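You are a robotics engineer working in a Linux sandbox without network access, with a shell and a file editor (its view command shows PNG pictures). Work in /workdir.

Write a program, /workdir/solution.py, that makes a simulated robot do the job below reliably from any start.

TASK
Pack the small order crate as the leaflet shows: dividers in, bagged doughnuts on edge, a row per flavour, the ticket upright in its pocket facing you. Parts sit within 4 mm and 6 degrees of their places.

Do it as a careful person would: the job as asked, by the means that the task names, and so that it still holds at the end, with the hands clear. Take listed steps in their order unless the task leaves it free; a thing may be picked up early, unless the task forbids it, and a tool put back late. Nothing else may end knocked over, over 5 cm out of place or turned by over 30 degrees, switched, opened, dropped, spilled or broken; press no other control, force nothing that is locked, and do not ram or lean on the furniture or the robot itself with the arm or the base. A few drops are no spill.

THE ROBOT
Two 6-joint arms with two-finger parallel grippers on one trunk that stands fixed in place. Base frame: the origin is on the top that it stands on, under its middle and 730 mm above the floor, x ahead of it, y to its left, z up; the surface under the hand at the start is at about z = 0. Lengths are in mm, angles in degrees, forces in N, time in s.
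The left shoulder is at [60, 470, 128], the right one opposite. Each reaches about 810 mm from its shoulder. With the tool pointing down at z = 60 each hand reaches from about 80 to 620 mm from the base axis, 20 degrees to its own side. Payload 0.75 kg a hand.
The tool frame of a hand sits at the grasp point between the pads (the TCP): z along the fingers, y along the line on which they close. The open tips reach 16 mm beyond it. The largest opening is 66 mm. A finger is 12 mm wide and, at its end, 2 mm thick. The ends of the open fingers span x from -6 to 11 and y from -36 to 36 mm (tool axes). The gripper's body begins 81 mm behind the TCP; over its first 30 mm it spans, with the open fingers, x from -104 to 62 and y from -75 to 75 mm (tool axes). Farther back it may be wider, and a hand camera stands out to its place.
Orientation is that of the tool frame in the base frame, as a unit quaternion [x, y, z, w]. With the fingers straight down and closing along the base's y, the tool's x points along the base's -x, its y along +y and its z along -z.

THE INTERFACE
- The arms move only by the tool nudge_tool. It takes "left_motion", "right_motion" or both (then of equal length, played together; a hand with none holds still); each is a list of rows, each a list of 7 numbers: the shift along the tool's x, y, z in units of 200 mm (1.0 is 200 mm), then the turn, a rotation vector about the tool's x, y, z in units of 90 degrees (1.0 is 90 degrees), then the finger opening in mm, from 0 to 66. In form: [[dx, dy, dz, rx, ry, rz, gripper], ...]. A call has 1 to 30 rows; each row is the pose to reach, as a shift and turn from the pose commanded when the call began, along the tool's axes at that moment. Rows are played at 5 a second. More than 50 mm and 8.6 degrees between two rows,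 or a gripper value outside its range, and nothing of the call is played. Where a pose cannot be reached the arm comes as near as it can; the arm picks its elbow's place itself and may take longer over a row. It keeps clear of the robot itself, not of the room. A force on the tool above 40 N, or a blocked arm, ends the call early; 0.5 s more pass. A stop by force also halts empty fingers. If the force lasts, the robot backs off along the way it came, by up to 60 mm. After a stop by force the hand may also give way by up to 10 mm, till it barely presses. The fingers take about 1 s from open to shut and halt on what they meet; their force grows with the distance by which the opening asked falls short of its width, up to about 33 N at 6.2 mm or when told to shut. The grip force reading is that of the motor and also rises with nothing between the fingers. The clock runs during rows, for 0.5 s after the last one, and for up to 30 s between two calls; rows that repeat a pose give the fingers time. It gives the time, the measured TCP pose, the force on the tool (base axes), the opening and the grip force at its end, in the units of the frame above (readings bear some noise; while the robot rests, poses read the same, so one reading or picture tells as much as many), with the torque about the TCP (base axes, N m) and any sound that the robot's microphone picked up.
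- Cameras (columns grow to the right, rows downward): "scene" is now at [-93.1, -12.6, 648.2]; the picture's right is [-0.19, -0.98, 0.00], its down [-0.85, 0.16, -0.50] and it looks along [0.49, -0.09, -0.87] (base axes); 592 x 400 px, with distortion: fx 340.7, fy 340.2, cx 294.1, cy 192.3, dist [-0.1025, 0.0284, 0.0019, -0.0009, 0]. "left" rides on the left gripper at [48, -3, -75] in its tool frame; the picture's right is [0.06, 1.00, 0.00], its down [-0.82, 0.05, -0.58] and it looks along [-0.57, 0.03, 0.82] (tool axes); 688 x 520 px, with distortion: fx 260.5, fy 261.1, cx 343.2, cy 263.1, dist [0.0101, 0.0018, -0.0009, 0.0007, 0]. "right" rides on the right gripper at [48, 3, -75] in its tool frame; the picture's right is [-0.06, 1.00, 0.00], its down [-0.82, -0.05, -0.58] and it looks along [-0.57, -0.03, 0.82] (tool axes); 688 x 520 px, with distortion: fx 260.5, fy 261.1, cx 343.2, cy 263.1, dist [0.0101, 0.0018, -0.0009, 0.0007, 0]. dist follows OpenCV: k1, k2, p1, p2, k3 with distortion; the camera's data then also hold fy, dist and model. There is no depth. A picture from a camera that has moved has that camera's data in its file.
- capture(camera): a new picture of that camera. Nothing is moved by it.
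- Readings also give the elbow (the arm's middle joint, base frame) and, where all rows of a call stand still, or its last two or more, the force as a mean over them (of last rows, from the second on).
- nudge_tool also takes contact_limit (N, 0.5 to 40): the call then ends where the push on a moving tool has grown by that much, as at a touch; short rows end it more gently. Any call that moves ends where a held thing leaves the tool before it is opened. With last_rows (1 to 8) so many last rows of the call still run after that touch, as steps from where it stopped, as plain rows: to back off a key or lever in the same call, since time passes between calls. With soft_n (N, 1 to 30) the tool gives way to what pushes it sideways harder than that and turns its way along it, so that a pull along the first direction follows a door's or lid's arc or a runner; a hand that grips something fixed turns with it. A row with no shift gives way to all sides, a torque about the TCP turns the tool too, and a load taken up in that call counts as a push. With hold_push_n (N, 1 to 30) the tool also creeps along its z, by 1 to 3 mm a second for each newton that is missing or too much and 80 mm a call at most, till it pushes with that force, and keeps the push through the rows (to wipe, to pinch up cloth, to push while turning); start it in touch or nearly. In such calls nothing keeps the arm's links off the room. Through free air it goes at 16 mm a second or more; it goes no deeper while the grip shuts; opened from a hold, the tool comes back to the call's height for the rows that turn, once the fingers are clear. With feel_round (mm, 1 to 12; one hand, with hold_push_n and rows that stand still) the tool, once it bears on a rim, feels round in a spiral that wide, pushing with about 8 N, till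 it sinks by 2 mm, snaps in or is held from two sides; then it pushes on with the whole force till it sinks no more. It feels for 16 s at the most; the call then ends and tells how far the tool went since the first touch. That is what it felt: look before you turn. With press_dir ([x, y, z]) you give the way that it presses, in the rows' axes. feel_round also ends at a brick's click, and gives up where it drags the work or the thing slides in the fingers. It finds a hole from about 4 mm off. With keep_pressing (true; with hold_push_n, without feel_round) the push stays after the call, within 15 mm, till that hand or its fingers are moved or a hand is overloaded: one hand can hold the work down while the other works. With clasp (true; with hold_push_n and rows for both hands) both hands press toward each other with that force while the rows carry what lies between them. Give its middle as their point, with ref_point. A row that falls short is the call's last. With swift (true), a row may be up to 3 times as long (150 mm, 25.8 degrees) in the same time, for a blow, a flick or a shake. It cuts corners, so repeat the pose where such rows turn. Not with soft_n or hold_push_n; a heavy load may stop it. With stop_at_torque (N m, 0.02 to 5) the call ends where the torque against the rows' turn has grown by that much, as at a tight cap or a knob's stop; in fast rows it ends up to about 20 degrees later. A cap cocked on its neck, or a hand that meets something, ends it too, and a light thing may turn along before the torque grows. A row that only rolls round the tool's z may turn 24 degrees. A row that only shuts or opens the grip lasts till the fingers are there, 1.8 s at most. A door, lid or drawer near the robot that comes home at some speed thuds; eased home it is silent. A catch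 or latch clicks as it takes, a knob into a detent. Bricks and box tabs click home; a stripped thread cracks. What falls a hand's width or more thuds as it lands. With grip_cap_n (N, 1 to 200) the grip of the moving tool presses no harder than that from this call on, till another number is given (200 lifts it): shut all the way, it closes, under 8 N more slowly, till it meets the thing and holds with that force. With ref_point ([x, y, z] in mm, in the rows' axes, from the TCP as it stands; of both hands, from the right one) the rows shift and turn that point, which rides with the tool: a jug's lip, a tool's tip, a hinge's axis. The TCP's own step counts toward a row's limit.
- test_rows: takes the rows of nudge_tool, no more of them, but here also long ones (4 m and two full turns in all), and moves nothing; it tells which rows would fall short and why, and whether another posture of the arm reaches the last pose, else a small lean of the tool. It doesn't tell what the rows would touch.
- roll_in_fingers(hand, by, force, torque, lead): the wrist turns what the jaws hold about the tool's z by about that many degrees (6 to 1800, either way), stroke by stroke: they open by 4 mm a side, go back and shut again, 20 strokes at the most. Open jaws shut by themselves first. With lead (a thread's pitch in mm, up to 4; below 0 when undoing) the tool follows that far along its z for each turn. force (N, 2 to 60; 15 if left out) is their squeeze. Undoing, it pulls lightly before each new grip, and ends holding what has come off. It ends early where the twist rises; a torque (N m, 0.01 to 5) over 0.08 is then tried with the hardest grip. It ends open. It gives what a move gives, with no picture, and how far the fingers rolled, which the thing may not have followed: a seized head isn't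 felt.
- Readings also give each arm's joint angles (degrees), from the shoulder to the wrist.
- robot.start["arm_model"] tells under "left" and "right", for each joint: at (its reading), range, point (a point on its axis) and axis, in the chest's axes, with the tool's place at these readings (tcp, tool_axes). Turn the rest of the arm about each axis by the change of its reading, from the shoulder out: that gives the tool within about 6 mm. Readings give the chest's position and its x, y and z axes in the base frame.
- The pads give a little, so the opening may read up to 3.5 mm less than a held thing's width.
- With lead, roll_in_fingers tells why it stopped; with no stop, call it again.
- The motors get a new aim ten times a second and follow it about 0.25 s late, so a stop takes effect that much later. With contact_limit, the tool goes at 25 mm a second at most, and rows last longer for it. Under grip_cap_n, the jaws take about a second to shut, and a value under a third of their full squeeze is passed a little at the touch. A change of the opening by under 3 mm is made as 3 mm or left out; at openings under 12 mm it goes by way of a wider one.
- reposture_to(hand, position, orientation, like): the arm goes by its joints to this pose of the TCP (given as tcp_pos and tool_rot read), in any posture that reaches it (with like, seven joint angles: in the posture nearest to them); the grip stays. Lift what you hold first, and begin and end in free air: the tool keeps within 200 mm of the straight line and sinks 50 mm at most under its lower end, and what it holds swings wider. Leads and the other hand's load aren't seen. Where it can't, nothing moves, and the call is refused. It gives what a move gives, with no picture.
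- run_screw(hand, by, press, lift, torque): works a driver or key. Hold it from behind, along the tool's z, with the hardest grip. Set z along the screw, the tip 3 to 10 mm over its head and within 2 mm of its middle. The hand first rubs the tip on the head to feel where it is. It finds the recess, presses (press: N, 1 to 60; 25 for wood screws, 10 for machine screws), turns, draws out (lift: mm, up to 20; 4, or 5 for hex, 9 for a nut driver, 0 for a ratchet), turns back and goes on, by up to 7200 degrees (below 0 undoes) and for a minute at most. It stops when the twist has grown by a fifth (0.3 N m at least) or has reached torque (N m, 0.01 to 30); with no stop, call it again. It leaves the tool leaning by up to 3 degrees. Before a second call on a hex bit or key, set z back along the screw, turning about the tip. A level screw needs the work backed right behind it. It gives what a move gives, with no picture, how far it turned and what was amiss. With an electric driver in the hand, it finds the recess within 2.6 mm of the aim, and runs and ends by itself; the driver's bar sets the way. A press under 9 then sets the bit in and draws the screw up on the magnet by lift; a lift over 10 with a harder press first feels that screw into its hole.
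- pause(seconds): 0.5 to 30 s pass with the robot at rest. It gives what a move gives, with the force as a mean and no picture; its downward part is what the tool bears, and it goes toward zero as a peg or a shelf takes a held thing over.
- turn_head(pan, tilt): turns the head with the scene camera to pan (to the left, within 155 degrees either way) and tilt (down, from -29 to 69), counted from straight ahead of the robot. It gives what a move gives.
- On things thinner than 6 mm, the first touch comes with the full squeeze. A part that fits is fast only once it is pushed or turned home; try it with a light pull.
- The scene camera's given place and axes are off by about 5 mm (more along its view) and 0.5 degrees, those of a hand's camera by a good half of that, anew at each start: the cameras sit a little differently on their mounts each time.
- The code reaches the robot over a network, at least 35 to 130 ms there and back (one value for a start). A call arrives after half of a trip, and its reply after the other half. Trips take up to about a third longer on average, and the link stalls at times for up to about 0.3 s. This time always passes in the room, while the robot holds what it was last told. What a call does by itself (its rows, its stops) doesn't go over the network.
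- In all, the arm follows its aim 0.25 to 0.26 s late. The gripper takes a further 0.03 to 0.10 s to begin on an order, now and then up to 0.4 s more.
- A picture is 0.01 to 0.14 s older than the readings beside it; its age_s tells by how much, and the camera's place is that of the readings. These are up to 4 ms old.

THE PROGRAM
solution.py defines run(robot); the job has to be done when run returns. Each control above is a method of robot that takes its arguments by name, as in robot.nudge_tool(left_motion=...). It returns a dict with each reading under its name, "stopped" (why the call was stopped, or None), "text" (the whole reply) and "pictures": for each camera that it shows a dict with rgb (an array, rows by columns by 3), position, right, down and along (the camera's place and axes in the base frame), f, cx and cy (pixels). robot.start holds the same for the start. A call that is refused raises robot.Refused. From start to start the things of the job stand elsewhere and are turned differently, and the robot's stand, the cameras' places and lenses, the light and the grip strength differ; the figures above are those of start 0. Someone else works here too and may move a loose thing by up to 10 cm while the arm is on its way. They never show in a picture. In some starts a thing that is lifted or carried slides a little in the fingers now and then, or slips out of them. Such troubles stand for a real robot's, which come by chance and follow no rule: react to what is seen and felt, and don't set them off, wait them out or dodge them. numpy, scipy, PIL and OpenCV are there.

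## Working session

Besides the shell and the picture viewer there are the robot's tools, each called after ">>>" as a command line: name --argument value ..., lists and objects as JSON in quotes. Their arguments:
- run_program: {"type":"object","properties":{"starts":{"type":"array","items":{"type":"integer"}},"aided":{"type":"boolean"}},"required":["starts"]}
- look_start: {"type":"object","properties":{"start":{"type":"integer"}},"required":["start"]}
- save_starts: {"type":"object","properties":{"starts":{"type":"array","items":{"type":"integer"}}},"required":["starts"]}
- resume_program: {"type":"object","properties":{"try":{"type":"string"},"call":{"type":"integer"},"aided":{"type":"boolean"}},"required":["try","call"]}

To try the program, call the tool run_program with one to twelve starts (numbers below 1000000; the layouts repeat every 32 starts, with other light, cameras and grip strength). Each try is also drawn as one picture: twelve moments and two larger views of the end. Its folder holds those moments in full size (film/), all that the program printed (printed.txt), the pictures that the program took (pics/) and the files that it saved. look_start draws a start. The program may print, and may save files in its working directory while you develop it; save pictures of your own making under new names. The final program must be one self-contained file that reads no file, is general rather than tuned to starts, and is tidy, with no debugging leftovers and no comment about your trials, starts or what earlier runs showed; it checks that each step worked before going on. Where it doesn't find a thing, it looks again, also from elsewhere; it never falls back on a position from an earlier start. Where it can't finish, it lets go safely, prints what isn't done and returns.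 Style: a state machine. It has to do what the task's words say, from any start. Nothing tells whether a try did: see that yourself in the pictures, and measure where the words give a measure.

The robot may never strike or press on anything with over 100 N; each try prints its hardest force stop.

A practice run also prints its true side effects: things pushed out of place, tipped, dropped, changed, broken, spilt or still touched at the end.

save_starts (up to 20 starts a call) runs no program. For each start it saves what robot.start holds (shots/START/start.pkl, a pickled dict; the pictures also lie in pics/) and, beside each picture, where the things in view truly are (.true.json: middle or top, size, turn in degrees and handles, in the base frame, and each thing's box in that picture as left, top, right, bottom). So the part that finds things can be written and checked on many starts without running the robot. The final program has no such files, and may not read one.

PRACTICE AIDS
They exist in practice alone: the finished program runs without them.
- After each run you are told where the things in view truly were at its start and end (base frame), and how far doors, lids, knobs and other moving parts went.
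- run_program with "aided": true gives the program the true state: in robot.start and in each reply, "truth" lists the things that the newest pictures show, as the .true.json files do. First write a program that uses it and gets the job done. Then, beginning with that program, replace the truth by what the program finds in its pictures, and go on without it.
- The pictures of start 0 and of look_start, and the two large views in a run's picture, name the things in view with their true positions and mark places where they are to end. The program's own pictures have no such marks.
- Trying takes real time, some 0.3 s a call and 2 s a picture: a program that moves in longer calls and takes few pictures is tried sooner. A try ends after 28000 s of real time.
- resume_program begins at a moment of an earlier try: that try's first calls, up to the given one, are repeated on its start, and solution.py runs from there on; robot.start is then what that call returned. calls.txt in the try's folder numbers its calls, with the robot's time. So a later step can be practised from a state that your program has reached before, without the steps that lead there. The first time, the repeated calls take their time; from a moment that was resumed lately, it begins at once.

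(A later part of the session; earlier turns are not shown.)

```bash
cd /workdir && cat parts/p7*.py; sed -n 1,250p parts/p8*.py
```

```text
# ---------------------------------------------------------------------------- moving an arm

class Trouble(Exception):
    """A step did not go as it should."""


class Stopped(Trouble):
    """A move ended early."""


class Arm:
    """Moves one arm through joint angles, with commands that lead by what the soft joints lag."""
    ROW = np.array([200.0, 200, 200, 90, 90, 90])

    def __init__(self, robot, side, calibration):
        self.robot, self.side, self.calibration = robot, side, calibration
        self.reply, self.command, self.guessing = robot.start, None, False
        self.opening = float(np.clip(self.width, 0, 66))
        self.goal = self.joints
        self.heading = np.zeros(6, int)
        self.farthest = self.goal
        self.trim = np.zeros((3, 6))

    @property
    def joints(self):
        return joints_at(self.side, reading_of(self.reply, self.side))

    @property
    def tool(self):
        return self.calibration.tool(self.side, self.joints)

    @property
    def width(self):
        return self.reply[f"{self.side}_grip_width"]

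    def lag(self, joints, heading):
        """How far the joints come to rest from their command, by the way in which they last moved."""
        shoulder, *others = links(self.side, joints)
        radii = [(link[:2, 3] - shoulder[:2, 3]) @ (shoulder[1, 1], -shoulder[0, 1]) for link in others]
        lever = np.dot(radii, (0.5, 0.6, 0.4)) / 500
        up = np.array([-0.17, -0.8 + 0.95 * lever, -0.05, -0.22, -0.2, -0.27]) + self.trim[1]
        down = np.array([0.22, 0.65 + 1.6 * lever, 0.85, 0.22, 0.35, 0.27]) + self.trim[-1]
        return (up + down) / 2 + heading * (up - down) / 2

    def take_command(self):
        """Makes the commanded pose known, which it is not at first or after a stop; close to the robot it is guessed."""
        self.goal = self.farthest = self.joints
        self.heading[:] = 0
        self.command = tool_at(self.side, self.goal - self.lag(self.goal, 0))
        try:
            self.reply = self.robot.reposture_to(hand=self.side, position=self.command[:3, 3].tolist(),
                                                 orientation=Rotation.from_matrix(self.command[:3, :3]).as_quat().tolist(),
                                                 like=list(self.reply[f"{self.side}_joint angles"]))
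            self.guessing = False
        except self.robot.Refused:
            self.command, self.guessing = tool_at(self.side, self.goal), True

    def rows(self, poses):
        return [[*(between(self.command, pose) / self.ROW).tolist(), self.opening] for pose in poses]

    def send(self, poses, **options):
        """Plays commanded poses, in as many rows and calls as they need."""
        steps = []
        for start, end in zip([self.command] + poses, poses):
            change = between(start, end)
            count = int(max(norm(change[:3]) / 48, norm(change[3:]) / 8.3)) + 1
            steps += [start @ moved(change * (k + 1) / count) for k in range(count)]
        for first in range(0, len(steps), 30):
            batch = steps[first:first + 30]
            self.reply = self.robot.nudge_tool(**{f"{self.side}_motion": self.rows(batch)}, **options)
            self.command = batch[-1]
            reasons = [f"{key}: {value}" for key, value in self.reply.items() if value and (key == "stopped" or "reach" in key or "short" in key)]
            if reasons:
                self.command = None
                raise Stopped(f"the {self.side} arm was stopped ({'; '.join(reasons)})")

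    def follow(self, path, free=True, **options):
        """Goes through these joint angles; in `free` air the miss at the end corrects the lag."""
        if self.command is None:
            self.take_command()
        poses, runs = [], np.zeros(6)
        for joints in np.clip(path, JOINT_LOW, JOINT_HIGH):
            onward = (joints - self.farthest) * self.heading > 0
            turning = ~onward & (abs(joints - self.farthest) > 0.06)
            self.heading = np.where(turning, np.sign(joints - self.farthest), self.heading).astype(int)
            self.farthest = np.where(onward | turning, joints, self.farthest)
            runs = np.where(turning, 0, runs) + abs(joints - self.goal)
            self.goal = joints
            poses.append(tool_at(self.side, joints - self.lag(joints, self.heading * (runs > 0.06))))
        self.send(poses, **options)
        if free:
            self.trim[self.heading, np.arange(6)] += 0.3 * np.clip(self.joints - self.goal, -0.5, 0.5) * (runs > 0.5)

    def travel(self, postures, pace=1.0):
        """Goes through postures with a soft start and end."""
        if self.command is None or self.guessing:
            self.take_command()
        postures = np.array([self.goal, *postures])
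        lengths = np.r_[0, np.cumsum([np.linalg.norm((b - a) / [3.5, 4, 5, 8, 6, 7]) + 1e-6 for a, b in zip(postures, postures[1:])])]
        count = int(lengths[-1] / pace) + 5
        speeds = np.minimum(1, np.minimum(np.arange(1, count + 1) / 3, (np.arange(count, 0, -1) / 4) ** 2))
        marks = np.cumsum(speeds) / speeds.sum() * lengths[-1]
        self.follow(np.array([np.interp(marks, lengths, angles) for angles in postures.T]).T)

    def glide(self, tool, pace=6.0, **options):
        """Goes in a straight line, `pace` mm to the row."""
        if self.command is None:
            self.take_command()
        start = self.calibration.tool(self.side, self.goal)
        change = between(start, tool)
        count = int(max(norm(change[:3]), 4 * norm(change[3:])) / pace) + 1
        shares = np.r_[np.arange(1, count), count - 0.35, count] / count
        self.follow([self.calibration.joints(self.side, start @ moved(change * share)) for share in shares], **options)

    def settle(self, tool, rise=14.0):
        """Comes down onto a pose with every joint moving as it will in going on down."""
        goal = self.calibration.joints(self.side, tool)
        down = goal - self.calibration.joints(self.side, shift(z=rise) @ tool)
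        way = np.where(down < -0.05, -1, 1) * np.maximum(abs(down), 0.7)
        self.travel([goal - way], 0.5)
        self.follow([goal - way * share for share in (0.75, 0.5, 0.25, 0.08, 0)])

    def lower(self, tool, slack):
        """Goes down to a pose, pressing lightly if need be; tells whether it came within `slack` of it."""
        for press in (1, 5, 9):
            with suppress(Stopped):
                self.glide(shift(z=-press) @ tool, 4, free=False, contact_limit=12)
            if self.tool[2, 3] - tool[2, 3] < slack:
                return True
        return False

    def stroke(self, way, push):
        """Presses down on what is under the fingers and, keeping the push, goes this way along the table."""
        start = self.calibration.tool(self.side, self.goal)
        shares = np.r_[np.zeros(5), np.linspace(0, 1, 14), np.ones(11)]
        self.follow([self.calibration.joints(self.side, frame(way * share) @ start) for share in shares],
                    free=False, hold_push_n=push, press_dir=(-self.command[2, :3]).tolist())
        self.command = None

    def allows(self, tools):
        """Whether the robot itself would go through these poses."""
        commands = [tool_at(self.side, joints - self.lag(joints, 0)) for joints in (self.calibration.joints(self.side, tool) for tool in tools)]
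        reply = self.robot.test_rows(**{f"{self.side}_motion": self.rows(commands)})
        return not any("short" in key for key in reply)

    def rest(self):
        """Stops pushing on whatever the hand touches."""
        if self.command is None:
            self.take_command()
        self.goal = self.farthest = self.joints
        self.heading[:] = 0
        self.follow([self.goal], free=False)

    def grip(self, opening, force=200):
        if self.command is None:
            self.take_command()
        self.opening = float(opening)
        self.send([self.command] * 2, grip_cap_n=force)
        return self.width


# ---------------------------------------------------------------------------- the job

HOME = np.array([0.0, -20, 95, 0, 75, 0])
TUCKED = np.array([-10.0, 90, 0, 100])
HEAD_TURNS = (((0, 60), (42, 58), (-42, 58)), ((15, 50), (70, 62), (-70, 62), (-15, 68)))
DITHER = ((0, 0), (0, 1.2), (0, -1.2), (1.2, 0), (-1.2, 0), (0, 2.4), (0, -2.4))
PATIENCE = 10       # troubles in a row before the job is given up
MOST_PLANS = 100
MOST_SEATINGS = 3   # of one place


class Job:
    """The states of the job. Each is a method that returns the name of the next."""

    def __init__(self, robot):
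        self.robot = robot
        self.balances = {camera: Balance() for camera in ("scene", *SIDES)}
        first = {side: View(side, robot.start["pictures"][side], self.balances[side]) for side in SIDES}
        self.calibration = Calibration({side: inv(reading_of(robot.start, side)) @ first[side].stated for side in SIDES})
        self.arms = {side: Arm(robot, side, self.calibration) for side in SIDES}
        self.views, self.clutter, self.calibrated = [], None, False
        self.crate = Part(KINDS["crate"], None)
        self.parts, self.trays, self.holders = [], [], {}
        self.suspects, self.lost_at = [], None
        self.packed, self.seatings, self.failures = [], Counter(), []
        self.plan, self.grip, self.held_shape, self.seat = NO_PLAN, None, None, None
        self.plans = self.troubles = self.misses = 0

    # ------------------------------------------------------------------ what is known

    @property
    def arm(self):
        return self.arms[self.plan.side]

    @property
    def load(self):
        return NO_LOAD if self.grip is None else load_of(self.plan.part.kind, self.grip)

    def things(self, without=None):
        """The kind and the pose of the crate and of each part, loose or packed."""
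        loose = [(part.kind, part.pose) for part in [self.crate] + self.parts if part is not without and part.pose is not None]
        return loose + [(place.kind, self.crate.pose @ place.pose) for place in self.packed]

    def doughnuts(self):
        return [pose for kind, pose in self.things() if kind.name in FLAVOURS]

    def bodies(self, without=None):
        pieces = [(piece, pose) for kind, pose in self.things(without) for piece in kind.pieces]
        return pieces + [(TRAY, tray) for tray in self.trays] + list(self.holders.values())

    def planner(self, without=None):
        if without is None and self.grip is not None:
            without = self.plan.part
        return Planner(self.calibration, Room(self.clutter, self.bodies(without)), self.failures)

    def open_places(self):
        """The empty places of the first step of the leaflet that has any."""
        steps = ([place for place in step if place not in self.packed] for step in STEPS)
        return next((places for places in steps if places), [])

    def wanted(self, name):
        return sum(place.kind.name == name for place in PLACES if place not in self.packed)

    def missing(self):
        """The flavours of which fewer doughnuts are known than are wanted."""
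        return [name for name in FLAVOURS if sum(part.kind.name == name for part in self.parts) < self.wanted(name)]

    def holding(self):
        kind = self.plan.part.kind
        return kind.width / 2 - 0.7 < self.arm.width < kind.width + (18 if self.plan.hold.state == "scoop" else 6)

    def distrust_hold(self, cost):
        self.failures.append((self.plan.side, self.plan.part.pose @ self.plan.hold.tool, cost))

    def lose_track(self, pose):
        """Forgets the doughnut of the plan, which is to be sought about this pose."""
        self.parts.remove(self.plan.part)
        self.lost_at = pose[:3, 3]
        self.suspects = [self.lost_at]

    # ------------------------------------------------------------------ seeing

    def look(self, camera):
        view = View(camera, self.robot.capture(camera=camera)["pictures"][camera], self.balances[camera])
        if self.grip is not None and camera == self.plan.side and self.plan.part.kind.name in FLAVOURS:
            bag = view.pixels(apply(inv(self.grip @ self.calibration.mount(camera)), 1.15 * BUN))
            view.maps["hand"] = np.maximum(view["robot"], filled(view.rgb.shape[:2], bag))
        return self.calibration.correct(view)

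    def see_fingers(self, view, opening):
        """Learns from the fingers how the camera sits on the hand."""
        expected = self.calibration.expect(lambda: inv(self.calibration.mount(view.camera)), spread(0.1, 0.1, 0.1, 0.02, 0.02, 0.02))
        found = fit(view, finger_shape(opening), *expected[:2])
        note(self, "fingers", view, found)
        if found.share > 0.4:
            self.calibration.learn(expected, found)

    def see_crate(self, view, least, rounds=3):
        """Learns from the crate; gives its pose as this view has it, or None if it does not show."""
        def model():
            return inv(self.calibration.camera(view)) @ self.calibration.crate()

        lever = carry(inv(model()))
        expected = self.calibration.expect(model, lever @ Calibration.UNMODELLED @ lever.T)
        dividers = [place.pose for place in STEPS[0] if place in self.packed and place is not self.plan.place]
        found = fit(view, divided(crate_shape, dividers), *expected[:2], divided(crate_outline, dividers), rounds)
        note(self, "crate", view, found, expected[0])
        if found.share < least:
            return None
        self.calibration.learn(expected, found)
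        self.crate.pose = self.calibration.crate()
        return self.calibration.correct(view).pose @ found.pose

    def follow_crate(self, view, least=0.38):
        """The pose of the crate, which may have been nudged, in a view of a hand."""
        for sigma, sigma_yaw, rounds, share in ((1.5, 0.6, 3, 0.55), (8, 4, 9, least)):
            self.calibration.loosen_crate(sigma, sigma_yaw)
            crate = self.see_crate(view, share, rounds)
            if crate is not None:
                return crate
        raise Trouble("the crate is not where it was")

    def follow_part(self, part, sigma, sigma_yaw):
        """Corrects, with the working hand's camera, the pose of a loose part."""
        view = self.look(self.plan.side)
        if part is self.crate:
            self.follow_crate(view, 0.33)
            return
        found = recognise(view, part.kind.loose_look, part.pose, on_table(sigma, sigma_yaw), 3)
        note(self, "part", view, found, part.pose)
        if found.score < (0.15 if part.fallen else 0.22):
            raise Trouble(f"the {part.kind.name} is not where it was")
        part.pose = found.pose

    def follow_grip(self, view):
        """Corrects how the part sits in the fingers, where it may have slid or swung."""
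        kind, mount = self.plan.part.kind, self.calibration.mount(view.camera)
        if not self.holding():
            raise Trouble(f"the {kind.name} has left the fingers")
        guess, pinch = inv(self.grip @ mount), self.grip @ frame(PINCH)

        def fitted(swung, along, down, swing):
            doubt = carry(pinch) @ spread(along, 0.2, down, 0.3, swing, 0.3) @ carry(pinch).T
            return fit(view, self.held_shape, guess @ pinch @ turn(1, swung) @ inv(pinch), doubt, rounds=3)

        still = fitted(0, 0.7, 0.7, 0.4)
        slid = max((fitted(swung, 4, 6, 7) for swung in ((0,) if still.share > 0.2 else (0, -20, 20))), key=lambda f: f.score)
        moved_by = norm(apply(inv(guess) @ slid.pose, kind.body) - kind.body, axis=1).mean()
        found = slid if slid.score > still.score + 5 and moved_by > 1.7 + kind.width / 40 else still
        note(self, "held", view, found, guess, still, slid)
        if found.share > 0.2:
            self.grip = inv(mount @ found.pose)

    def has_entered(self, depth):
        """Whether both ends of the held part are so far inside their place; one may have caught on the rim and swung."""
        place, kind = self.plan.place, self.plan.part.kind
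        self.follow_grip(self.look(self.plan.side))
        feet = apply(place.pose @ inv(self.seat) @ self.arm.tool @ inv(self.grip), kind.body[kind.body[:, 2] < 0])
        note(self, "feet", None, feet[::2, 2] - place.mouth)
        return feet[:, 2].max() < place.mouth - depth

    def verify(self, views, places, slack):
        """Counts a part as loose again if it does not sit in its place, going by the view that shows it best."""
        crates = [self.follow_crate(view) for view in views]
        for place in places:
            seats = [crate @ place.pose for crate in crates]
            fits = [recognise(view, place.kind.packed_look, seat, on_table(3, 4), 3) for view, seat in zip(views, seats)]
            best = np.argmax([found.score for found in fits])
            miss = between(seats[best], fits[best].pose)
            note(self, "check", views[best], fits[best], seats[best], place)
            if fits[best].score < 0.08:
                self.packed.remove(place)
                self.lost_at = seats[best][:3, 3]
                raise Trouble(f"{place.name} is not in its place")
            if (norm(miss[:2]) > slack or abs(miss[5]) > 5) and self.seatings[place] < MOST_SEATINGS:
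                self.packed.remove(place)
                self.parts.append(Part(place.kind, fits[best].pose))

    def look_around(self, thoroughly):
        """Takes new views of the table: with the head, and if need be with the hands too."""
        self.views = []
        for pan, tilt in HEAD_TURNS[0] + HEAD_TURNS[1] * thoroughly:
            self.robot.turn_head(pan=pan, tilt=tilt)
            self.views.append(self.look("scene"))
        if self.clutter is None:
            self.clutter = clutter_of(self.views, [])
        for side, waist, roll in product(SIDES * thoroughly, (0, 45, 90), (0, 160)):
            joints = np.r_[waist * -np.sign(SHOULDERS[side][1]), TUCKED, roll]
            if self.grip is None and self.planner().strain(side, joints) < 3:
                self.go(side, joints)
                self.views.append(self.look(side))

    def spot_crate(self):
        """Finds the crate anew in the views."""
        before = self.crate.pose
        for view in self.views:
            pose = find_crate(view)
            if pose is not None:
                flipped = before is not None and abs(wrap(yaw_of(pose) - yaw_of(before))) > 90
                self.calibration.set_crate(pose @ turn(2, 180 * flipped), 12, 1.5)
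                if self.see_crate(view, 0.25) is not None:
                    return
        raise Trouble("the crate is not in sight")

    def spot(self, count, apart, avoid, finder, *arguments):
        """The poses, `apart` from each other and from those to `avoid`, of what a finder finds in the views.

        The head's views come first; those of the hands only make up the count.
        """
        poses = []
        for from_head in (True, False):
            if from_head or len(poses) < count:
                fits = [found for view in self.views if (view.camera == "scene") == from_head for found in finder(view, *arguments)]
                poses += [found.pose for found in distinct(fits, apart) if all(gap(found.pose, other) > apart for other in poses + avoid)]
        return poses

    def spot_doughnuts(self, before, packed):
        """Finds the doughnuts that stand where they stood `before`; one that seems new is only suspected."""
        self.suspects = []
        for flavour in FLAVOURS:
            for pose in self.spot(self.wanted(flavour), 35, packed, find_doughnuts, flavour):
                same = [old for old in before if old.kind.name == flavour and gap(old.pose, pose) < 18]
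                if same or not before or flavour == "blueberry":
                    raised = any(covers(TRAY, tray, pose) for tray in self.trays)
                    self.parts += same[:1] or [Part(KINDS[flavour], upright(pose, 36 + TRAY[0, 2] * raised))]
                else:
                    self.suspects.append(pose[:3, 3])
        self.parts += [old for old in before if old.fallen and old not in self.parts]
        for view in self.views:
            if view.camera == "scene":
                mark_strays(view, self.doughnuts())
                self.suspects += [spot for spot in blobs(view, "stray", 35, 400, 9000) if self.clutter[tuple(cells_of(spot))] < 140]
        if self.lost_at is not None:
            self.suspects.sort(key=lambda spot: norm((spot - self.lost_at)[:2]))
            self.suspects.insert(sum(norm((spot - self.lost_at)[:2]) < 170 for spot in self.suspects), self.lost_at)
        self.suspects = [found.pose[:3, 3] for found in distinct([Fit(frame(spot), None, -k, 0) for k, spot in enumerate(self.suspects)], 45)][:5]

    def map_table(self):
        """Finds the loose things in the views, and how high the rest may be."""
        self.views = [self.calibration.correct(view) for view in self.views]
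        before, self.parts = self.parts, []
        packed = [self.crate.pose @ place.pose for place in self.packed]
        self.trays = self.spot(0, 160, [], find_trays, self.crate.pose)
        self.spot_doughnuts(before, packed)
        count = self.wanted("divider")
        for pose in self.spot(1, 100, [self.crate.pose], find_dividers, count)[:1] if count else []:
            self.parts += [Part(KINDS["divider"], pose @ shift(y=offset)) for offset in divider_offsets(count)]
            if count == 2:
                self.holders["divider"] = DIVIDER_HOLDER, pose
        others = packed + [part.pose for part in self.parts] + [pose for name, (_, pose) in self.holders.items() if name != "ticket"]
```

```bash
cd /workdir && sed -n 251,620p parts/p8*.py
```

```text
        for pose in self.spot(1, 42, others, find_tickets)[:1] if self.wanted("ticket") else []:
            self.parts.append(Part(KINDS["ticket"], pose @ turn(2, 180 * (yaw_of(pose) > 0))))
            self.holders["ticket"] = TICKET_BLOCK, pose
        self.clutter = np.minimum(clutter_of(self.views, self.bodies()), self.clutter if before else np.inf)
        note(self, "map", None, None)

    # ------------------------------------------------------------------ moving

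    def go(self, side, joints):
        """Moves an arm through the open, once the other is out of its way."""
        for arm, end in [(other, HOME) for other in self.arms.values() if other.side != side] + [(self.arms[side], joints)]:
            if abs(arm.goal - end).max() > 0.5:
                arm.travel(self.planner().route(arm.side, arm.goal, end, self.load if arm.side == self.plan.side else NO_LOAD))

    def go_to(self, side, tool):
        self.go(side, self.calibration.joints(side, tool))

    def above(self, tool, rise):
        high = self.planner().above(self.plan.side, tool, rise, self.load)[1]
        if high is None:
            raise Trouble("the place is out of reach")
        return high

    def withdraw(self, rise, way=Z):
        """Goes straight out from between things, then on to the height for carrying."""
        start = frame(35 * way) @ self.calibration.tool(self.plan.side, self.arm.goal)
        self.arm.glide(start, 5, free=False)
        high = self.planner().above(self.plan.side, start, rise - 35 * way[2], self.load)[1]
        self.arm.glide(shift(z=rise - 35 * way[2]) @ start if high is None else high, 12)

    def view_of(self, side, middle, distance, tilt, lean, roll):
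        """Takes a view of a point with a hand that is, as far as it can be, tilted across its arm and leant along it."""
        way, planner = middle - SHOULDERS[side], self.planner()
        base = frame(middle) @ turn(2, np.arctan2(way[1], way[0]) / RAD)
        poses = [(((leant - lean) / 30) ** 2 + 3 * (1 - share), base @ turn(0, tilt * share) @ turn(1, -leant) @ DOWN @ turn(2, roll) @ shift(25, 0, -distance))
                 for leant in range(-20, 65, 5) for share in (1, 0.5, 0)]
        self.go_to(side, min(poses, key=lambda pair: pair[0] + planner.strain_at(side, pair[1]))[1])
        return self.look(side)

    def view_crate(self, side, tilt=0, roll=0):
        return self.view_of(side, apply(self.crate.pose, 40 * Z), 190, tilt, 0, roll)

    def nearest_first(self):
        return sorted(SIDES, key=lambda side: gap(frame(SHOULDERS[side]), self.crate.pose))

    # ------------------------------------------------------------------ the states

    def start(self):
        for arm in self.arms.values():
            arm.travel([np.r_[arm.goal[0], TUCKED, arm.goal[5]], HOME])
        return "survey"

    def survey(self):
        if self.clutter is not None:
            self.go(SIDES[0], HOME)
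        self.look_around(thoroughly=self.troubles > 2)
        self.spot_crate()
        if not self.calibrated:
            self.clutter = clutter_of(self.views, self.bodies())
            return "calibrate"
        if self.grip is None:
            self.map_table()
        return "choose"

    def calibrate(self):
        """Each hand looks at its fingers and, from three sides, at the crate."""
        pocket = 0
        for side in self.nearest_first():
            sightings = 0
            for tilt, roll, opening in ((0, 0, 66), (14, 50, 41), (-14, -50, 54), (10, -25, 66), (-10, 25, 48)):
                if sightings < 3:
                    self.arms[side].opening = opening
                    view = self.view_crate(side, tilt, roll)
                    self.see_fingers(view, self.arms[side].width)
                    self.views.append(view)
                    crate = self.see_crate(view, 0.55, 9)
                    if crate is not None:
                        sightings += 1
                        pocket += sum(sign * shown(view, "blue", crate, (0, sign * 101, 71), (30, 1.5, 1)) for sign in (1, -1))
            if sightings < 2:
                raise Trouble(f"the {side} camera does not make out the crate")
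        note(self, "pocket", None, pocket)
        self.calibration.state[Calibration.CRATE][2] += 180 * (pocket < 0)
        self.crate.pose, self.calibrated = self.calibration.crate(), True
        self.map_table()
        return "choose"

    def choose(self):
        places = self.open_places()
        self.plans += 1
        if not places:
            return "inspect"
        if self.plans > MOST_PLANS:
            return "give_up"
        if self.grip is not None:
            return self.choose_for_held(places)
        if self.suspects and self.missing():
            return "examine"
        if not self.packed and abs(wrap(yaw_of(self.crate.pose) - POCKET_FAR)) > 15:
            tickets = [part for part in self.parts if part.kind.name == "ticket"]
            plan = self.planner(self.crate).turning(self.crate, tickets)
        else:
            plan = self.choose_part(places)
        note(self, "plan", None, plan)
        if plan.cost > HOPELESS:
            raise Trouble("no arm can make the next move")
        self.plan, self.misses = plan, 0
        return "approach"

    def choose_part(self, places):
        """What lies loose in the crate comes first, then a fallen doughnut unless it is hard to get at."""
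        kind, crate = places[0].kind, self.crate.pose
        parts = [part for part in self.parts if part.kind is kind or part.fallen and self.wanted(part.kind.name)]
        if not parts:
            raise Trouble(f"no {kind.name} is in sight")
        inside = [part for part in parts if covers(self.crate.kind.body, crate, part.pose)]
        parts = inside[:1] or parts
        places = [place for place in places if all(gap(part.pose, crate @ place.pose) > 45 for part in inside[1:])] or places
        plan = cheapest(self.planner(part).righting(part, next(place for place in PLACES if place.kind is part.kind), crate)
                        for part in parts if part.fallen)
        standing_parts = [part for part in parts if not part.fallen]
        if plan.cost > 4 * RELAY_COST and standing_parts:
            move = self.planner().next_move(standing_parts, places, crate)
            return move if move.cost < HOPELESS else plan
        return plan

    def choose_for_held(self, places):
        """Packs what is in the hand if it can; else it goes on to its stop, or back to where it stood."""
        planner, held = self.planner(), self.plan._replace(cost=0, hold=self.plan.hold._replace(tool=self.grip))
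        plan = cheapest(planner.packing([held], place, self.crate.pose) for place in places if place.kind is held.part.kind)
        if plan.cost < HOPELESS and held.hold.square and self.misses < len(DITHER):
            self.plan = plan._replace(hold=self.plan.hold)
            return "align"
        if self.plan.place:
            self.distrust_hold(4)
            self.plan = self.plan._replace(goal=held.part.pose, place=None)
        return "set_down"

    def examine(self):
        """Looks closely, from three sides, where a missing doughnut is suspected."""
        near = np.r_[self.suspects.pop(0)[:2], 50]
        side = min(SIDES, key=lambda side: abs(norm((near - SHOULDERS[side])[:2]) - 340))
        self.arms[side].opening = 66
        views = [self.view_of(side, near, 170, tilt, lean, 0) for tilt, lean in ((25, 15), (0, -15), (-25, 15))]
        fits = {flavour: find_fallen(views, flavour, near, self.doughnuts()) for flavour in self.missing()}
        flavour = max(fits, key=lambda name: fits[name].score)
        note(self, "examine", None, (views, flavour, near, self.doughnuts(), fits[flavour]))
        if fits[flavour].score > 0.2:
            self.parts.append(Part(KINDS[flavour], settled(fits[flavour].pose)))
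        return "choose"

    def approach(self):
        """Looks at the part from above; plans anew if it is not as it was thought to be."""
        part, hold = self.plan.part, self.plan.hold
        before = part.pose
        self.arm.opening = part.kind.opening
        self.go_to(self.plan.side, self.above(part.pose @ hold.tool @ shift(z=-50), rise_of(part.kind, part.pose) - 40))
        self.follow_part(part, 7, 10)
        if gap(before, part.pose) > 20 or norm(between(before, part.pose)[3:]) > 12:
            return "choose"
        tools = [shift(z=height) @ part.pose @ hold.tool for height in (50, 25, -2)]
        if not all(within_limits(self.calibration.joints(self.plan.side, tool)) for tool in tools) or not self.arm.allows(tools):
            self.distrust_hold(HOPELESS)
            return "choose"
        return hold.state

    def grasp(self):
        part, hold, arm = self.plan.part, self.plan.hold, self.arm
        tips = apply(part.pose @ hold.tool, [(PINCH[0], side * (part.kind.opening / 2 + 6), -4) for side in (-1, 1)])
        up = unit(Z - part.pose[2, 1] * part.pose[:3, 1])
        if self.planner(part).room.clearance(np.c_[tips, (6, 6)]) < 6:
            arm.opening = min(part.kind.opening, part.kind.width + 8)
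        arm.glide(frame(25 * up) @ part.pose @ hold.tool @ shift(z=-25), 12)
        self.follow_part(part, 2, 3)
        self.distrust_hold(4)
        arm.settle(frame((30 + 10 * (part is self.crate)) * up) @ part.pose @ hold.tool)
        if not arm.lower(part.pose @ hold.tool, 3):
            raise Trouble(f"the fingers landed on the {part.kind.name}")
        arm.rest()
        arm.grip(0, part.kind.force)
        note(self, "grasp", None, arm.width)
        if not self.holding():
            raise Trouble(f"the fingers missed the {part.kind.name}")
        self.failures.pop()
        self.grip = hold.tool @ moved(between(part.pose @ hold.tool, arm.tool) * ([1, 0, 1, 0, 1, 0] if hold.square else 1))
        self.held_shape = part.kind.held_shape
        if part.kind.name in FLAVOURS and hold.square:
            view = self.look(arm.side)
            note(self, "reference", view, None, inv(self.grip @ self.calibration.mount(arm.side)))
            self.held_shape = tailored(view, self.held_shape, inv(self.grip @ self.calibration.mount(arm.side)))
        self.withdraw(rise_of(part.kind, part.pose))
        return "align" if self.plan.place else "set_down"

    def scoop(self):
        """Tips a flat doughnut up: one finger presses on its far half and goes on, till the other has it from below."""
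        part, hold, arm = self.plan.part, self.plan.hold, self.arm
        arm.opening = 66
        arm.glide(shift(z=35) @ part.pose @ hold.tool, 12)
        self.follow_part(part, 2, 3)
        self.distrust_hold(1)
        start = part.pose @ hold.tool
        arm.settle(start)
        arm.stroke(30 * unit(start[:3, 2] * (1, 1, 0)), 4)
        note(self, "stroke", None, change_of(inv(start) @ arm.tool))
        arm.grip(0, 5)
        note(self, "scoop", None, arm.width)
        if not self.holding():
            arm.grip(66)
            self.withdraw(rise_of(part.kind, part.pose), unit(Z - start[:3, 2]))
            self.lose_track(part.pose)
            return "choose"
        corners_apart = 2 * norm(DOUGHNUT_PIECES[0][-1, 1:])
        askew = (np.arccos(part.kind.width / corners_apart) - np.arccos(arm.width / corners_apart)) / RAD
        self.grip = hold.held @ turn(0, askew * np.sign(start[2, 1])) @ shift(z=12 * (askew < 8))
        self.withdraw(rise_of(part.kind, part.pose))
        return "set_down"

    def drag(self):
        """Slides a flat doughnut along with the fingertips."""
        part, hold, arm = self.plan.part, self.plan.hold, self.arm
        arm.opening = 20
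        arm.glide(shift(z=35) @ part.pose @ hold.tool, 12)
        self.distrust_hold(2)
        arm.settle(part.pose @ hold.tool)
        arm.stroke((self.plan.goal - part.pose)[:3, 3], 5)
        arm.rest()
        self.withdraw(rise_of(part.kind, part.pose))
        self.lose_track(self.plan.goal)
        return "choose"

    def set_down(self):
        part, goal, arm = self.plan.part, self.plan.goal, self.arm
        self.go_to(arm.side, self.above(goal @ self.grip, rise_of(part.kind, goal)))
        if part is not self.crate and self.plan.hold.square:
            self.follow_grip(self.look(arm.side))
        note(self, "carried", None, None)
        arm.glide(shift(z=25) @ goal @ self.grip, 10)
        arm.lower(shift(z=-1) @ goal @ self.grip, 4)
        arm.rest()
        righted, part.pose = part.fallen, levelled(arm.tool @ inv(self.grip), goal)
        arm.grip(66 if righted else part.kind.opening)
        self.grip = None
        self.withdraw(rise_of(part.kind, goal), unit(Z - righted * arm.tool[:3, 2]))
        if righted:
            self.lose_track(part.pose)
        if part is self.crate:
            self.calibration.set_crate(part.pose, 5, 3)
            self.follow_crate(self.view_crate(arm.side))
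        return "choose"

    def align(self):
        """Brings the part over its place, and sees how the two lie to each other."""
        place, arm, kind = self.plan.place, self.arm, self.plan.part.kind
        seat = min((place.pose @ side for side in kind.turns), key=lambda pose: abs(between(self.plan.goal, self.crate.pose @ pose)[5]))
        aside, over = (shift(z=rise_of(kind, seat)) @ self.crate.pose @ step @ seat @ self.grip for step in (place.aside, SAME))
        self.go_to(arm.side, aside if self.planner().strain_at(arm.side, aside, self.load) < 5 else over)
        view = self.look(arm.side)
        self.seat = self.follow_crate(view) @ seat
        self.follow_grip(view)
        if not arm.allows([self.seat @ shift(z=height) @ self.grip for height in (50, 25, -2)]):
            self.distrust_hold(HOPELESS)
            self.misses = len(DITHER)
            return "choose"
        return "insert"

    def insert(self):
        place, arm, kind = self.plan.place, self.arm, self.plan.part.kind
        depth = place.mouth - place.pose[2, 3] - kind.body[:, 2].min()
        seat = self.seat @ shift(*DITHER[self.misses])

        def tool(height):
            return seat @ shift(z=height) @ self.grip

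        for _ in range(3):
            arm.settle(tool(depth + 7))
            miss = change_of(inv(seat @ shift(z=depth + 7)) @ arm.tool @ inv(self.grip))
            if abs(miss[1]) < 0.7 and abs(miss[0]) < 1.5:
                break
        note(self, "hover", None, miss)
        entered = arm.lower(tool(depth - 12), 5) and self.has_entered(4)
        note(self, "entered", None, entered)
        seated = entered and (arm.lower(tool(0), 1.5) or arm.tool[2, 3] - tool(0)[2, 3] < 4)
        note(self, "seated", None, seated)
        arm.rest()
        if not self.holding():
            raise Trouble(f"the {kind.name} has left the fingers")
        if not seated:
            arm.glide(tool(depth + 20), 5, free=False)
            self.misses += 1
            return "align" if self.misses < len(DITHER) else "choose"
        arm.grip(max(kind.width + 6, 14))
        self.parts.remove(self.plan.part)
        self.packed.append(place)
        self.seatings[place] += 1
        self.grip = None
        self.withdraw(75)
        return "check"

    def check(self):
        self.verify([self.look(self.plan.side)], [self.plan.place], 3.0)
        self.troubles = 0
        return "choose"

    def inspect(self):
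        """Looks the whole crate over once more."""
        side = self.nearest_first()[0]
        self.arms[side].opening = 66
        self.verify([self.view_crate(side, tilt, roll) for tilt, roll in ((10, 35), (-10, -35))], PLACES, 4.0)
        return "choose" if self.open_places() else "finish"

    def recover(self):
        """Frees the working hand from whatever it is among."""
        if self.plan.side:
            arm = self.arm
            arm.rest()
            dropped = self.grip is not None and not self.holding()
            if dropped:
                self.grip = None
            if self.grip is None and self.plan.part in self.parts and self.plan.part.kind.name in FLAVOURS:
                self.lose_track(arm.tool if dropped else self.plan.part.pose)
            if self.grip is None and arm.opening == 0:
                arm.grip(self.plan.part.kind.opening)
            if arm.tool[2, 3] < 150:
                self.withdraw(max(170 - arm.tool[2, 3], 40))
            if self.grip is None:
                self.plan = NO_PLAN
        return "survey" if self.troubles <= PATIENCE else "give_up"

    def give_up(self):
        """Puts back what is in the hand."""
        if self.grip is not None:
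            if self.plan.place:
                self.plan = self.plan._replace(goal=self.plan.part.pose, place=None)
            self.set_down()
        return "finish"

    def finish(self):
        if self.clutter is not None:
            self.go(SIDES[0], HOME)
        return "report"

    def report(self):
        missing = [place.name for place in PLACES if place not in self.packed]
        print(f"Not done: {', '.join(missing)}." if missing else "The crate is packed.")


def run(robot):
    job, state = Job(robot), "start"
    while state:
        try:
            state = getattr(job, state)()
        except (Trouble, robot.Refused) as trouble:
            note(job, "TROUBLE", None, f"{state}: {trouble}")
            print(f"Trouble in the state {state}: {trouble}.")
            job.troubles += 1
            state = "recover" if job.troubles <= PATIENCE + 3 else "report"
```

```bash
cd /workdir && cat x_dev.py; echo ------; cat x_drop.py; echo ------; cat x_drop1.py; echo -----; cat t_n.py; echo ----; cat dev.py; echo ----; cat t_plan.py; echo; cat sub.py
```

```text
# ---- development harness: logs against the truth when it is there
import pickle, time, traceback
np.set_printoptions(precision=1, suppress=True, linewidth=200)
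LOG = []
class Spy:
    def __init__(s, robot): s._r, s.start, s.Refused, s.n, s.pics, s.truth, s.t = robot, robot.start, robot.Refused, 0, 0, robot.start.get("truth"), 0
    def __getattr__(s, name):
        def call(**kw):
            r = getattr(s._r, name)(**kw); s.n += 1
            s.truth = r.get("truth", s.truth); s.t = r.get("time_s", s.t)
            odd = {k: v for k, v in r.items() if v and k not in s.start and k not in ("truth", "pictures", "text") and "allow a turn" not in k and "mean force" not in k and "so far" not in k}
            if odd: say("  reply", name, odd)
            LOG.append(("call", s.n, name, {k: v for k, v in kw.items() if "motion" not in k}, {k: v for k, v in r.items() if k not in ("pictures", "text")}))
            return r
        return call
LINES = []
def say(*a): LINES.append(" ".join(str(x) for x in a))
def true_pose(t):
    n = t["name"]
    if "order crate" in n: return standing(*t["centre"][:2], 0, t["yaw"]) @ shift(y=-3.5)
    return standing(*t["centre"], t["yaw"] + 90 * n.endswith("divider"))
def versus(job, name, pose):
    T = [t for t in job.robot.truth or [] if name + " doughnut" in t["name"] or t["name"].endswith(name)]
    if not T: return ""
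    t = min(T, key=lambda t: norm(true_pose(t)[:3, 3] - pose[:3, 3])); P = true_pose(t)
    if abs(wrap(yaw_of(P) - yaw_of(pose))) > 90: P = P @ HALF_TURN
    return "true-err %s tilt %s" % (between(P, pose)[[0, 1, 2, 5]], t["tilt"])
def rel(job, name, pose, crate):
    T = [t for t in job.robot.truth or [] if "order crate" in t["name"]]
    return versus(job, name, true_pose(T[0]) @ (HALF_TURN if abs(wrap(T[0]["yaw"] - yaw_of(crate))) > 90 else SAME) @ inv(crate) @ pose) if T else ""
def lying(job, name, pose):
    T = [t for t in job.robot.truth or [] if name + " doughnut" in t["name"]]
    if not T: return ""
    t = min(T, key=lambda t: norm(t["centre"] - pose[:3, 3])); return "TRUE %s tilt %s yaw %s" % (np.array(t["centre"]), t["tilt"], t["yaw"])
def note(job, what, view, value, guess=None, *more):
    tag = "[%d] %s" % (job.robot.n, what)
    if view is not None: LOG.append((what, job.robot.n, view.camera, view.pose, view.doubt, value and tuple(value), guess, more[0].kind.name if what == "check" else job.plan.part and job.plan.part.kind.name))
    if what == "fingers": say(tag, "%.2f" % value.share)
    elif what == "crate": say(tag, view.camera, "%.2f" % value.share, between(guess, value.pose))
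    elif what == "part": say(tag, "%.2f" % value.share, "score %.2f" % value.score, between(guess, value.pose), versus(job, job.plan.part.kind.name, value.pose))
    elif what == "held": say(tag, "%.2f" % value.share, between(guess, value.pose)[[0, 2, 4]], "slid %+.1f" % (more[1].score - more[0].score), between(guess, more[1].pose)[[0, 2, 4]], rel(job, job.plan.part.kind.name, job.arm.tool @ inv(job.grip), job.crate.pose))
    elif what == "check": say(tag, more[0].name, "%.2f score %.2f" % (value.share, value.score), between(guess, value.pose)[[0, 1, 5]], rel(job, more[0].kind.name, guess, job.crate.pose))
    elif what == "plan":
        if value.side: T = value.hold.tool; say(tag, value.part.kind.name, value.part.pose[:2, 3], value.side, "lean %.0f" % np.degrees(np.arctan2(-T[2, 0], -T[2, 2])), value.hold.square, value.hold.state, "rest %d" % value.hold.rest[2, 2], "cost %.1f" % value.cost, value.place.name if value.place else value.goal[:2, 3], versus(job, value.part.kind.name, value.part.pose))
    elif what in ("entered", "seated"): say(tag, value, change_of(inv(job.seat) @ job.arm.tool @ inv(job.grip)), "w", job.arm.width)
    elif what == "reference": pass
    elif what == "examine":
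        views, flavour, near, known, f = value
        LOG.append(("examine", job.robot.n, [(v.pose, v.doubt) for v in views], flavour, near, known, tuple(f)))
        say(tag, flavour, near[:2], "score %.2f share %.2f" % (f.score, f.share), f.pose is not None and (f.pose[:3, 3], f.pose[2, :3] * 100, lying(job, flavour, f.pose)))
    elif what == "scoop": say(tag, value)
    elif what == "map": say(tag, "suspects", [s[:2] for s in job.suspects], "trays", [t[:2, 3] for t in job.trays], *("\n      %s %s %s" % (p.kind.name, p.pose[:2, 3], versus(job, p.kind.name, p.pose)) for p in job.parts))
    elif what == "carried": say(tag, versus(job, job.plan.part.kind.name, job.arm.tool @ inv(job.grip)))
    elif what == "TROUBLE":
        say(tag, value); print(tag, value[:100]); job.total = getattr(job, "total", 0) + 1
        if job.total > 16 or job.troubles > 5: raise SystemError("dev limit")
    else: say(tag, value)
def verdict(truth):
    C = [true_pose(t) for t in truth if "order crate" in t["name"]]
    if not C: return "no crate"
    out = []
    for place in PLACES:
        T = [t for t in truth if place.kind.name + " doughnut" in t["name"] or t["name"].endswith(place.kind.name)]
        if not T: out.append("-"); continue
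        t = min(T, key=lambda t: gap(true_pose(t), C[0] @ place.pose)); d = inv(C[0] @ place.pose) @ true_pose(t)
        out.append("%.1f/%.0f" % (norm(d[:3, 3]), max(abs(wrap(yaw_of(d), 360 if place.kind.name == "ticket" else 180)), t["tilt"])))
    return " ".join(out)
_run = run
def run(robot):
    t0 = time.process_time(); spy = Spy(robot)
    try: _run(spy)
    except Exception: say(traceback.format_exc()[-700:]); print(traceback.format_exc()[-(40 if "dev limit" in traceback.format_exc() else 400):])
    open("notes.txt", "w").write("\n".join(LINES) + "\n"); pickle.dump(LOG, open("log.pkl", "wb"))
    if spy.truth: print(verdict(spy.truth))
    print("cpu %.0f" % (time.process_time() - t0))
------
# ---- fault injection: the fingers let go during a carry
RND = np.random.default_rng(int(time.time()))
_send = Arm.send
def send(s, poses, **o):
    if getattr(s, "drop", None) is not None and s.opening == 0 and len(poses) > 3 and not o and s.tool[2, 3] > 70:
        if s.drop >= 1: s.drop -= 1; return _send(s, poses, **o)
        k = int(s.drop * (len(poses) - 1)) + 1; s.drop = None
        if k > 2: _send(s, poses[:k - 2])
        part = (poses[max(k - 2, 0):k + 3] + [poses[-1]] * 5)[:5]
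        rows = s.rows(part)
        for r in rows[2:]: r[6] = 60
        try: s.reply = s.robot.nudge_tool(**{s.side + "_motion": rows})
        except s.robot.Refused: s.reply = s.robot.nudge_tool(**{s.side + "_motion": [[0] * 6 + [60]]})
        s.reply = s.robot.nudge_tool(**{s.side + "_motion": [[0] * 6 + [0]]})
        s.command = None
        say("DROPPED at", s.tool[:3, 3])
        raise Stopped("dropped on purpose")
    return _send(s, poses, **o)
Arm.send = send
------
def _run(robot):
    job, st = Job(robot), "start"
    def until(st, *ends):
        while st not in ends: st = getattr(job, st)()
        return st
    until(st, "choose")
    n = 0
    while len(job.packed) < 11 and n < 22:
        n += 1
        try:
            st = until("choose", "approach")
        except Trouble as t:
            job.packed.append(job.open_places()[0]); continue
        drop = job.plan.part.kind.name in FLAVOURS and job.plan.place and RND.random() < 0.75
        job.arm.drop = RND.uniform(0.2, 2) if drop else None
        try: until(st, "choose")
        except Trouble as t:
            job.arm.drop = None; name = job.plan.part.kind.name; job.recover(); job.survey()
            for _ in (0, 1):
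                robot.turn_head(pan=0, tilt=60); job.look("scene")
                print(job.robot.n, str(t)[:20], name, [(t["centre"], t["yaw"], t["tilt"]) for t in robot.truth if name in t["name"] and (t["tilt"] > 3 or t["centre"][2] > 42)]); break
        job.arm.drop = None
-----
from dev import *
import sys
class Run:
    def __init__(s,run):
        s.dir=glob.glob(f'runs/{run}*')[0];s.L=pickle.load(open(s.dir+'/log.pkl','rb'))
        fs=[f for f in sorted(glob.glob(s.dir+'/pics/*.png')) if not os.path.basename(f).startswith('000')]
        caps=[(l[1],l[3]['camera']) for l in s.L if l[0]=='call' and l[2]=='capture']
        s.files={};k=0
        for n,c in caps:
            while k<len(fs) and c not in os.path.basename(fs[k]): k+=1
            if k<len(fs): s.files[n]=(c,fs[k]);k+=1
        s.bal={}
    def view(s,n):
        c,f=s.files[n]
        if c not in s.bal:
            s.bal[c]=Balance()
            for cc,ff in [x for x in s.files.values() if x[0]==c][:8]: s.bal[c].correct(pic(ff)['rgb'])
        v=View(c,pic(f),s.bal[c])
        for l in s.L:
            if l[0]!='call' and l[1]==n: v.pose,v.doubt=l[3],l[4]
        return v
    def notes(s,n=None,what=None): return [l for l in s.L if l[0]!='call' and (n is None or l[1]==n) and (what is None or l[0]==what)]
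    def overlay(s,n,sc=1):
        v=s.view(n);im=canvas(v,sc)
        for l in s.notes(n):
            if not l[5]: continue
            P=l[5][0]
            if l[0]=='crate': dots(im,v,crate_shape,P,sc,(255,0,255))
            elif l[0]=='held': dots(im,v,KINDS[l[7]].held_shape,P,sc,(0,255,255))
            elif l[0] in('part','check'): dots(im,v,(KINDS[l[7]].loose_look if l[0]=='part' else KINDS[l[7]].packed_look).shape,inv(v.pose)@P,sc,(255,0,0))
        cv2.putText(im,str(n),(5,20),0,.7,(0,255,255),2)
        return im
    def truth(s,n): 
        T=None
        for l in s.L:
            if l[0]=='call' and l[1]<=n: T=l[4].get('truth',T)
        return T
    def reply(s,n): return [l for l in s.L if l[0]=='call' and l[1]==n][0][4]
def true_pose(t):
    n = t["name"]
    if "order crate" in n: return standing(*t["centre"][:2], 0, t["yaw"]) @ shift(y=-3.5)
    return standing(*t["centre"], t["yaw"] + 90 * n.endswith("divider"))
if __name__=='__main__':
    R=Run(sys.argv[1]);sc=float(os.environ.get('SC',1))
    grid([R.overlay(int(n),sc) for n in sys.argv[2:]],int(os.environ.get('C',2)))
----
import build,json,glob,pickle,time,os
open('/workdir/_all.py','w').write(build.source())
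from _all import *
from zoom import crop,grid
np.set_printoptions(precision=2,suppress=True,linewidth=200)
def pic(f):
    d=json.load(open(f.replace('.png','.json')));d['rgb']=cv2.imread(f)[...,::-1].copy();return d
def canvas(v,sc=1):
    return cv2.resize(np.clip(v.rgb[...,::-1]*1.3,0,255).astype(np.uint8),None,fx=sc,fy=sc,interpolation=cv2.INTER_CUBIC if sc>1 else cv2.INTER_AREA)
def dots(im,v,shape,M,sc=1,col=(0,0,255),r=1):
    for e in shape(inv(M)[:3,3]):
        P=apply(M,e.points);uv=v.pixels(P);ok=(P[:,2]>15)&(v.sample(e.cover,uv,1)<.5)
        for u in (uv[ok]+.5)*sc-.5: cv2.circle(im,tuple(np.round(u*16).astype(int)),int(r*12),col,-1,cv2.LINE_AA,4)
    return im
----
from dev import *
from lay import things
import sys
from multiprocessing import Pool
def desc(p):
    if p.side is None: return 'NONE'
    T=p.hold.tool;lean=np.degrees(np.arctan2(T[2,0],-T[2,2]))*-1
    return '%s%d%s%s'%(p.side[0],round(lean),'' if p.hold.square else 't','' if p.place else '>')+('(%.0f)'%p.cost if p.cost>2.5 else '')
def world(s):
    v=View('scene',pic(f'shots/{s}/pics/000_scene.png'),Balance());c=find_crate(v);T=things(s)
    B=[(KINDS['crate'].body,c)]+[(TRAY,f.pose) for f in find_trays(v,c)]+[(DIVIDER,f.pose) for f in find_dividers(v,2)[:2]]+[(TICKET,f.pose) for f in find_tickets(v)[:1]]
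    B+=[(TICKET_BLOCK,p) for b,p in B if b is TICKET]+[(DIVIDER_HOLDER,p@shift(y=20)) for b,p in B if b is DIVIDER][:1]
    B+=[(DOUGHNUT,f.pose) for fl in FLAVOURS for f in find_doughnuts(v,fl)]
    C=clutter_of([v],B);C[:,260:]=np.minimum(C[:,260:],np.where(GRID[:,260:,0]<200,10,np.where(GRID[:,260:,0]<400,30,130)))
    return C,[(b,p) for b,p in B if b is TRAY or b is TICKET_BLOCK or b is DIVIDER_HOLDER],T
def one(s):
    C,B,T=W[s];P=[];t0=time.time()
    for t in T:
        n=t['name'];k=[k for k in KINDS if k+' doughnut' in n or n.endswith(k)]
        if k and k[0]=='crate': crate=standing(*t['centre'][:2],0,t['yaw'])@shift(y=-3.5)
        elif k: P.append(Part(KINDS[k[0]],standing(*t['centre'],t['yaw']+90*(k[0]=='divider'))))
    o='%2d'%s
    if abs(yaw_of(crate)+90)>20: crate=standing(260,np.mean([p[1,3] for b,p in B if b is TRAY]) if sum(b is TRAY for b,p in B)==2 else -50,0,-90);o+='*'
    cal=Calibration({});done=[]
    for step in STEPS:
        step=list(step);o+=' |'
        for _ in range(7):
            if not step: break
            pl=Planner(cal,Room(C,B+[(p.kind.body,p.pose) for p in P]+[(box(125,100,0,80),crate)]))
            plan=pl.next_move([p for p in P if p.kind is step[0].kind],step,crate);o+=' '+desc(plan)
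            if plan.side is None: break
            if plan.cost>5: o+='@%d,%d'%(*plan.part.pose[:2,3],)
            if plan.place: P.remove(plan.part);step=[q for q in step if q is not plan.place]
            else: plan.part.pose=plan.goal
    return o+' %.0fs'%(time.time()-t0)
if not os.path.exists('world.pkl'):
    with Pool(2) as p: W=p.map(world,range(32))
    pickle.dump([(C,[({8:0}.get(0,[k for k in('TRAY','TICKET_BLOCK','DIVIDER_HOLDER') if np.array_equal(globals()[k],b)][0]),p) for b,p in B],T) for C,B,T in W],open('world.pkl','wb'))
W=[(C,[(globals()[k],p) for k,p in B],T) for C,B,T in pickle.load(open('world.pkl','rb'))]
if __name__=='__main__':
    with Pool(2) as p: print('\n'.join(p.map(one,list(map(int,sys.argv[1:])) or range(32))))

def sub(p,*pairs):
    import glob
    p=glob.glob('/workdir/parts/'+p+'*')[0] if len(p)==2 else p
    s=open(p).read()
    for a,b in pairs:
        assert a in s,(p,a)
        s=s.replace(a,b)
    open(p,'w').write(s)
```

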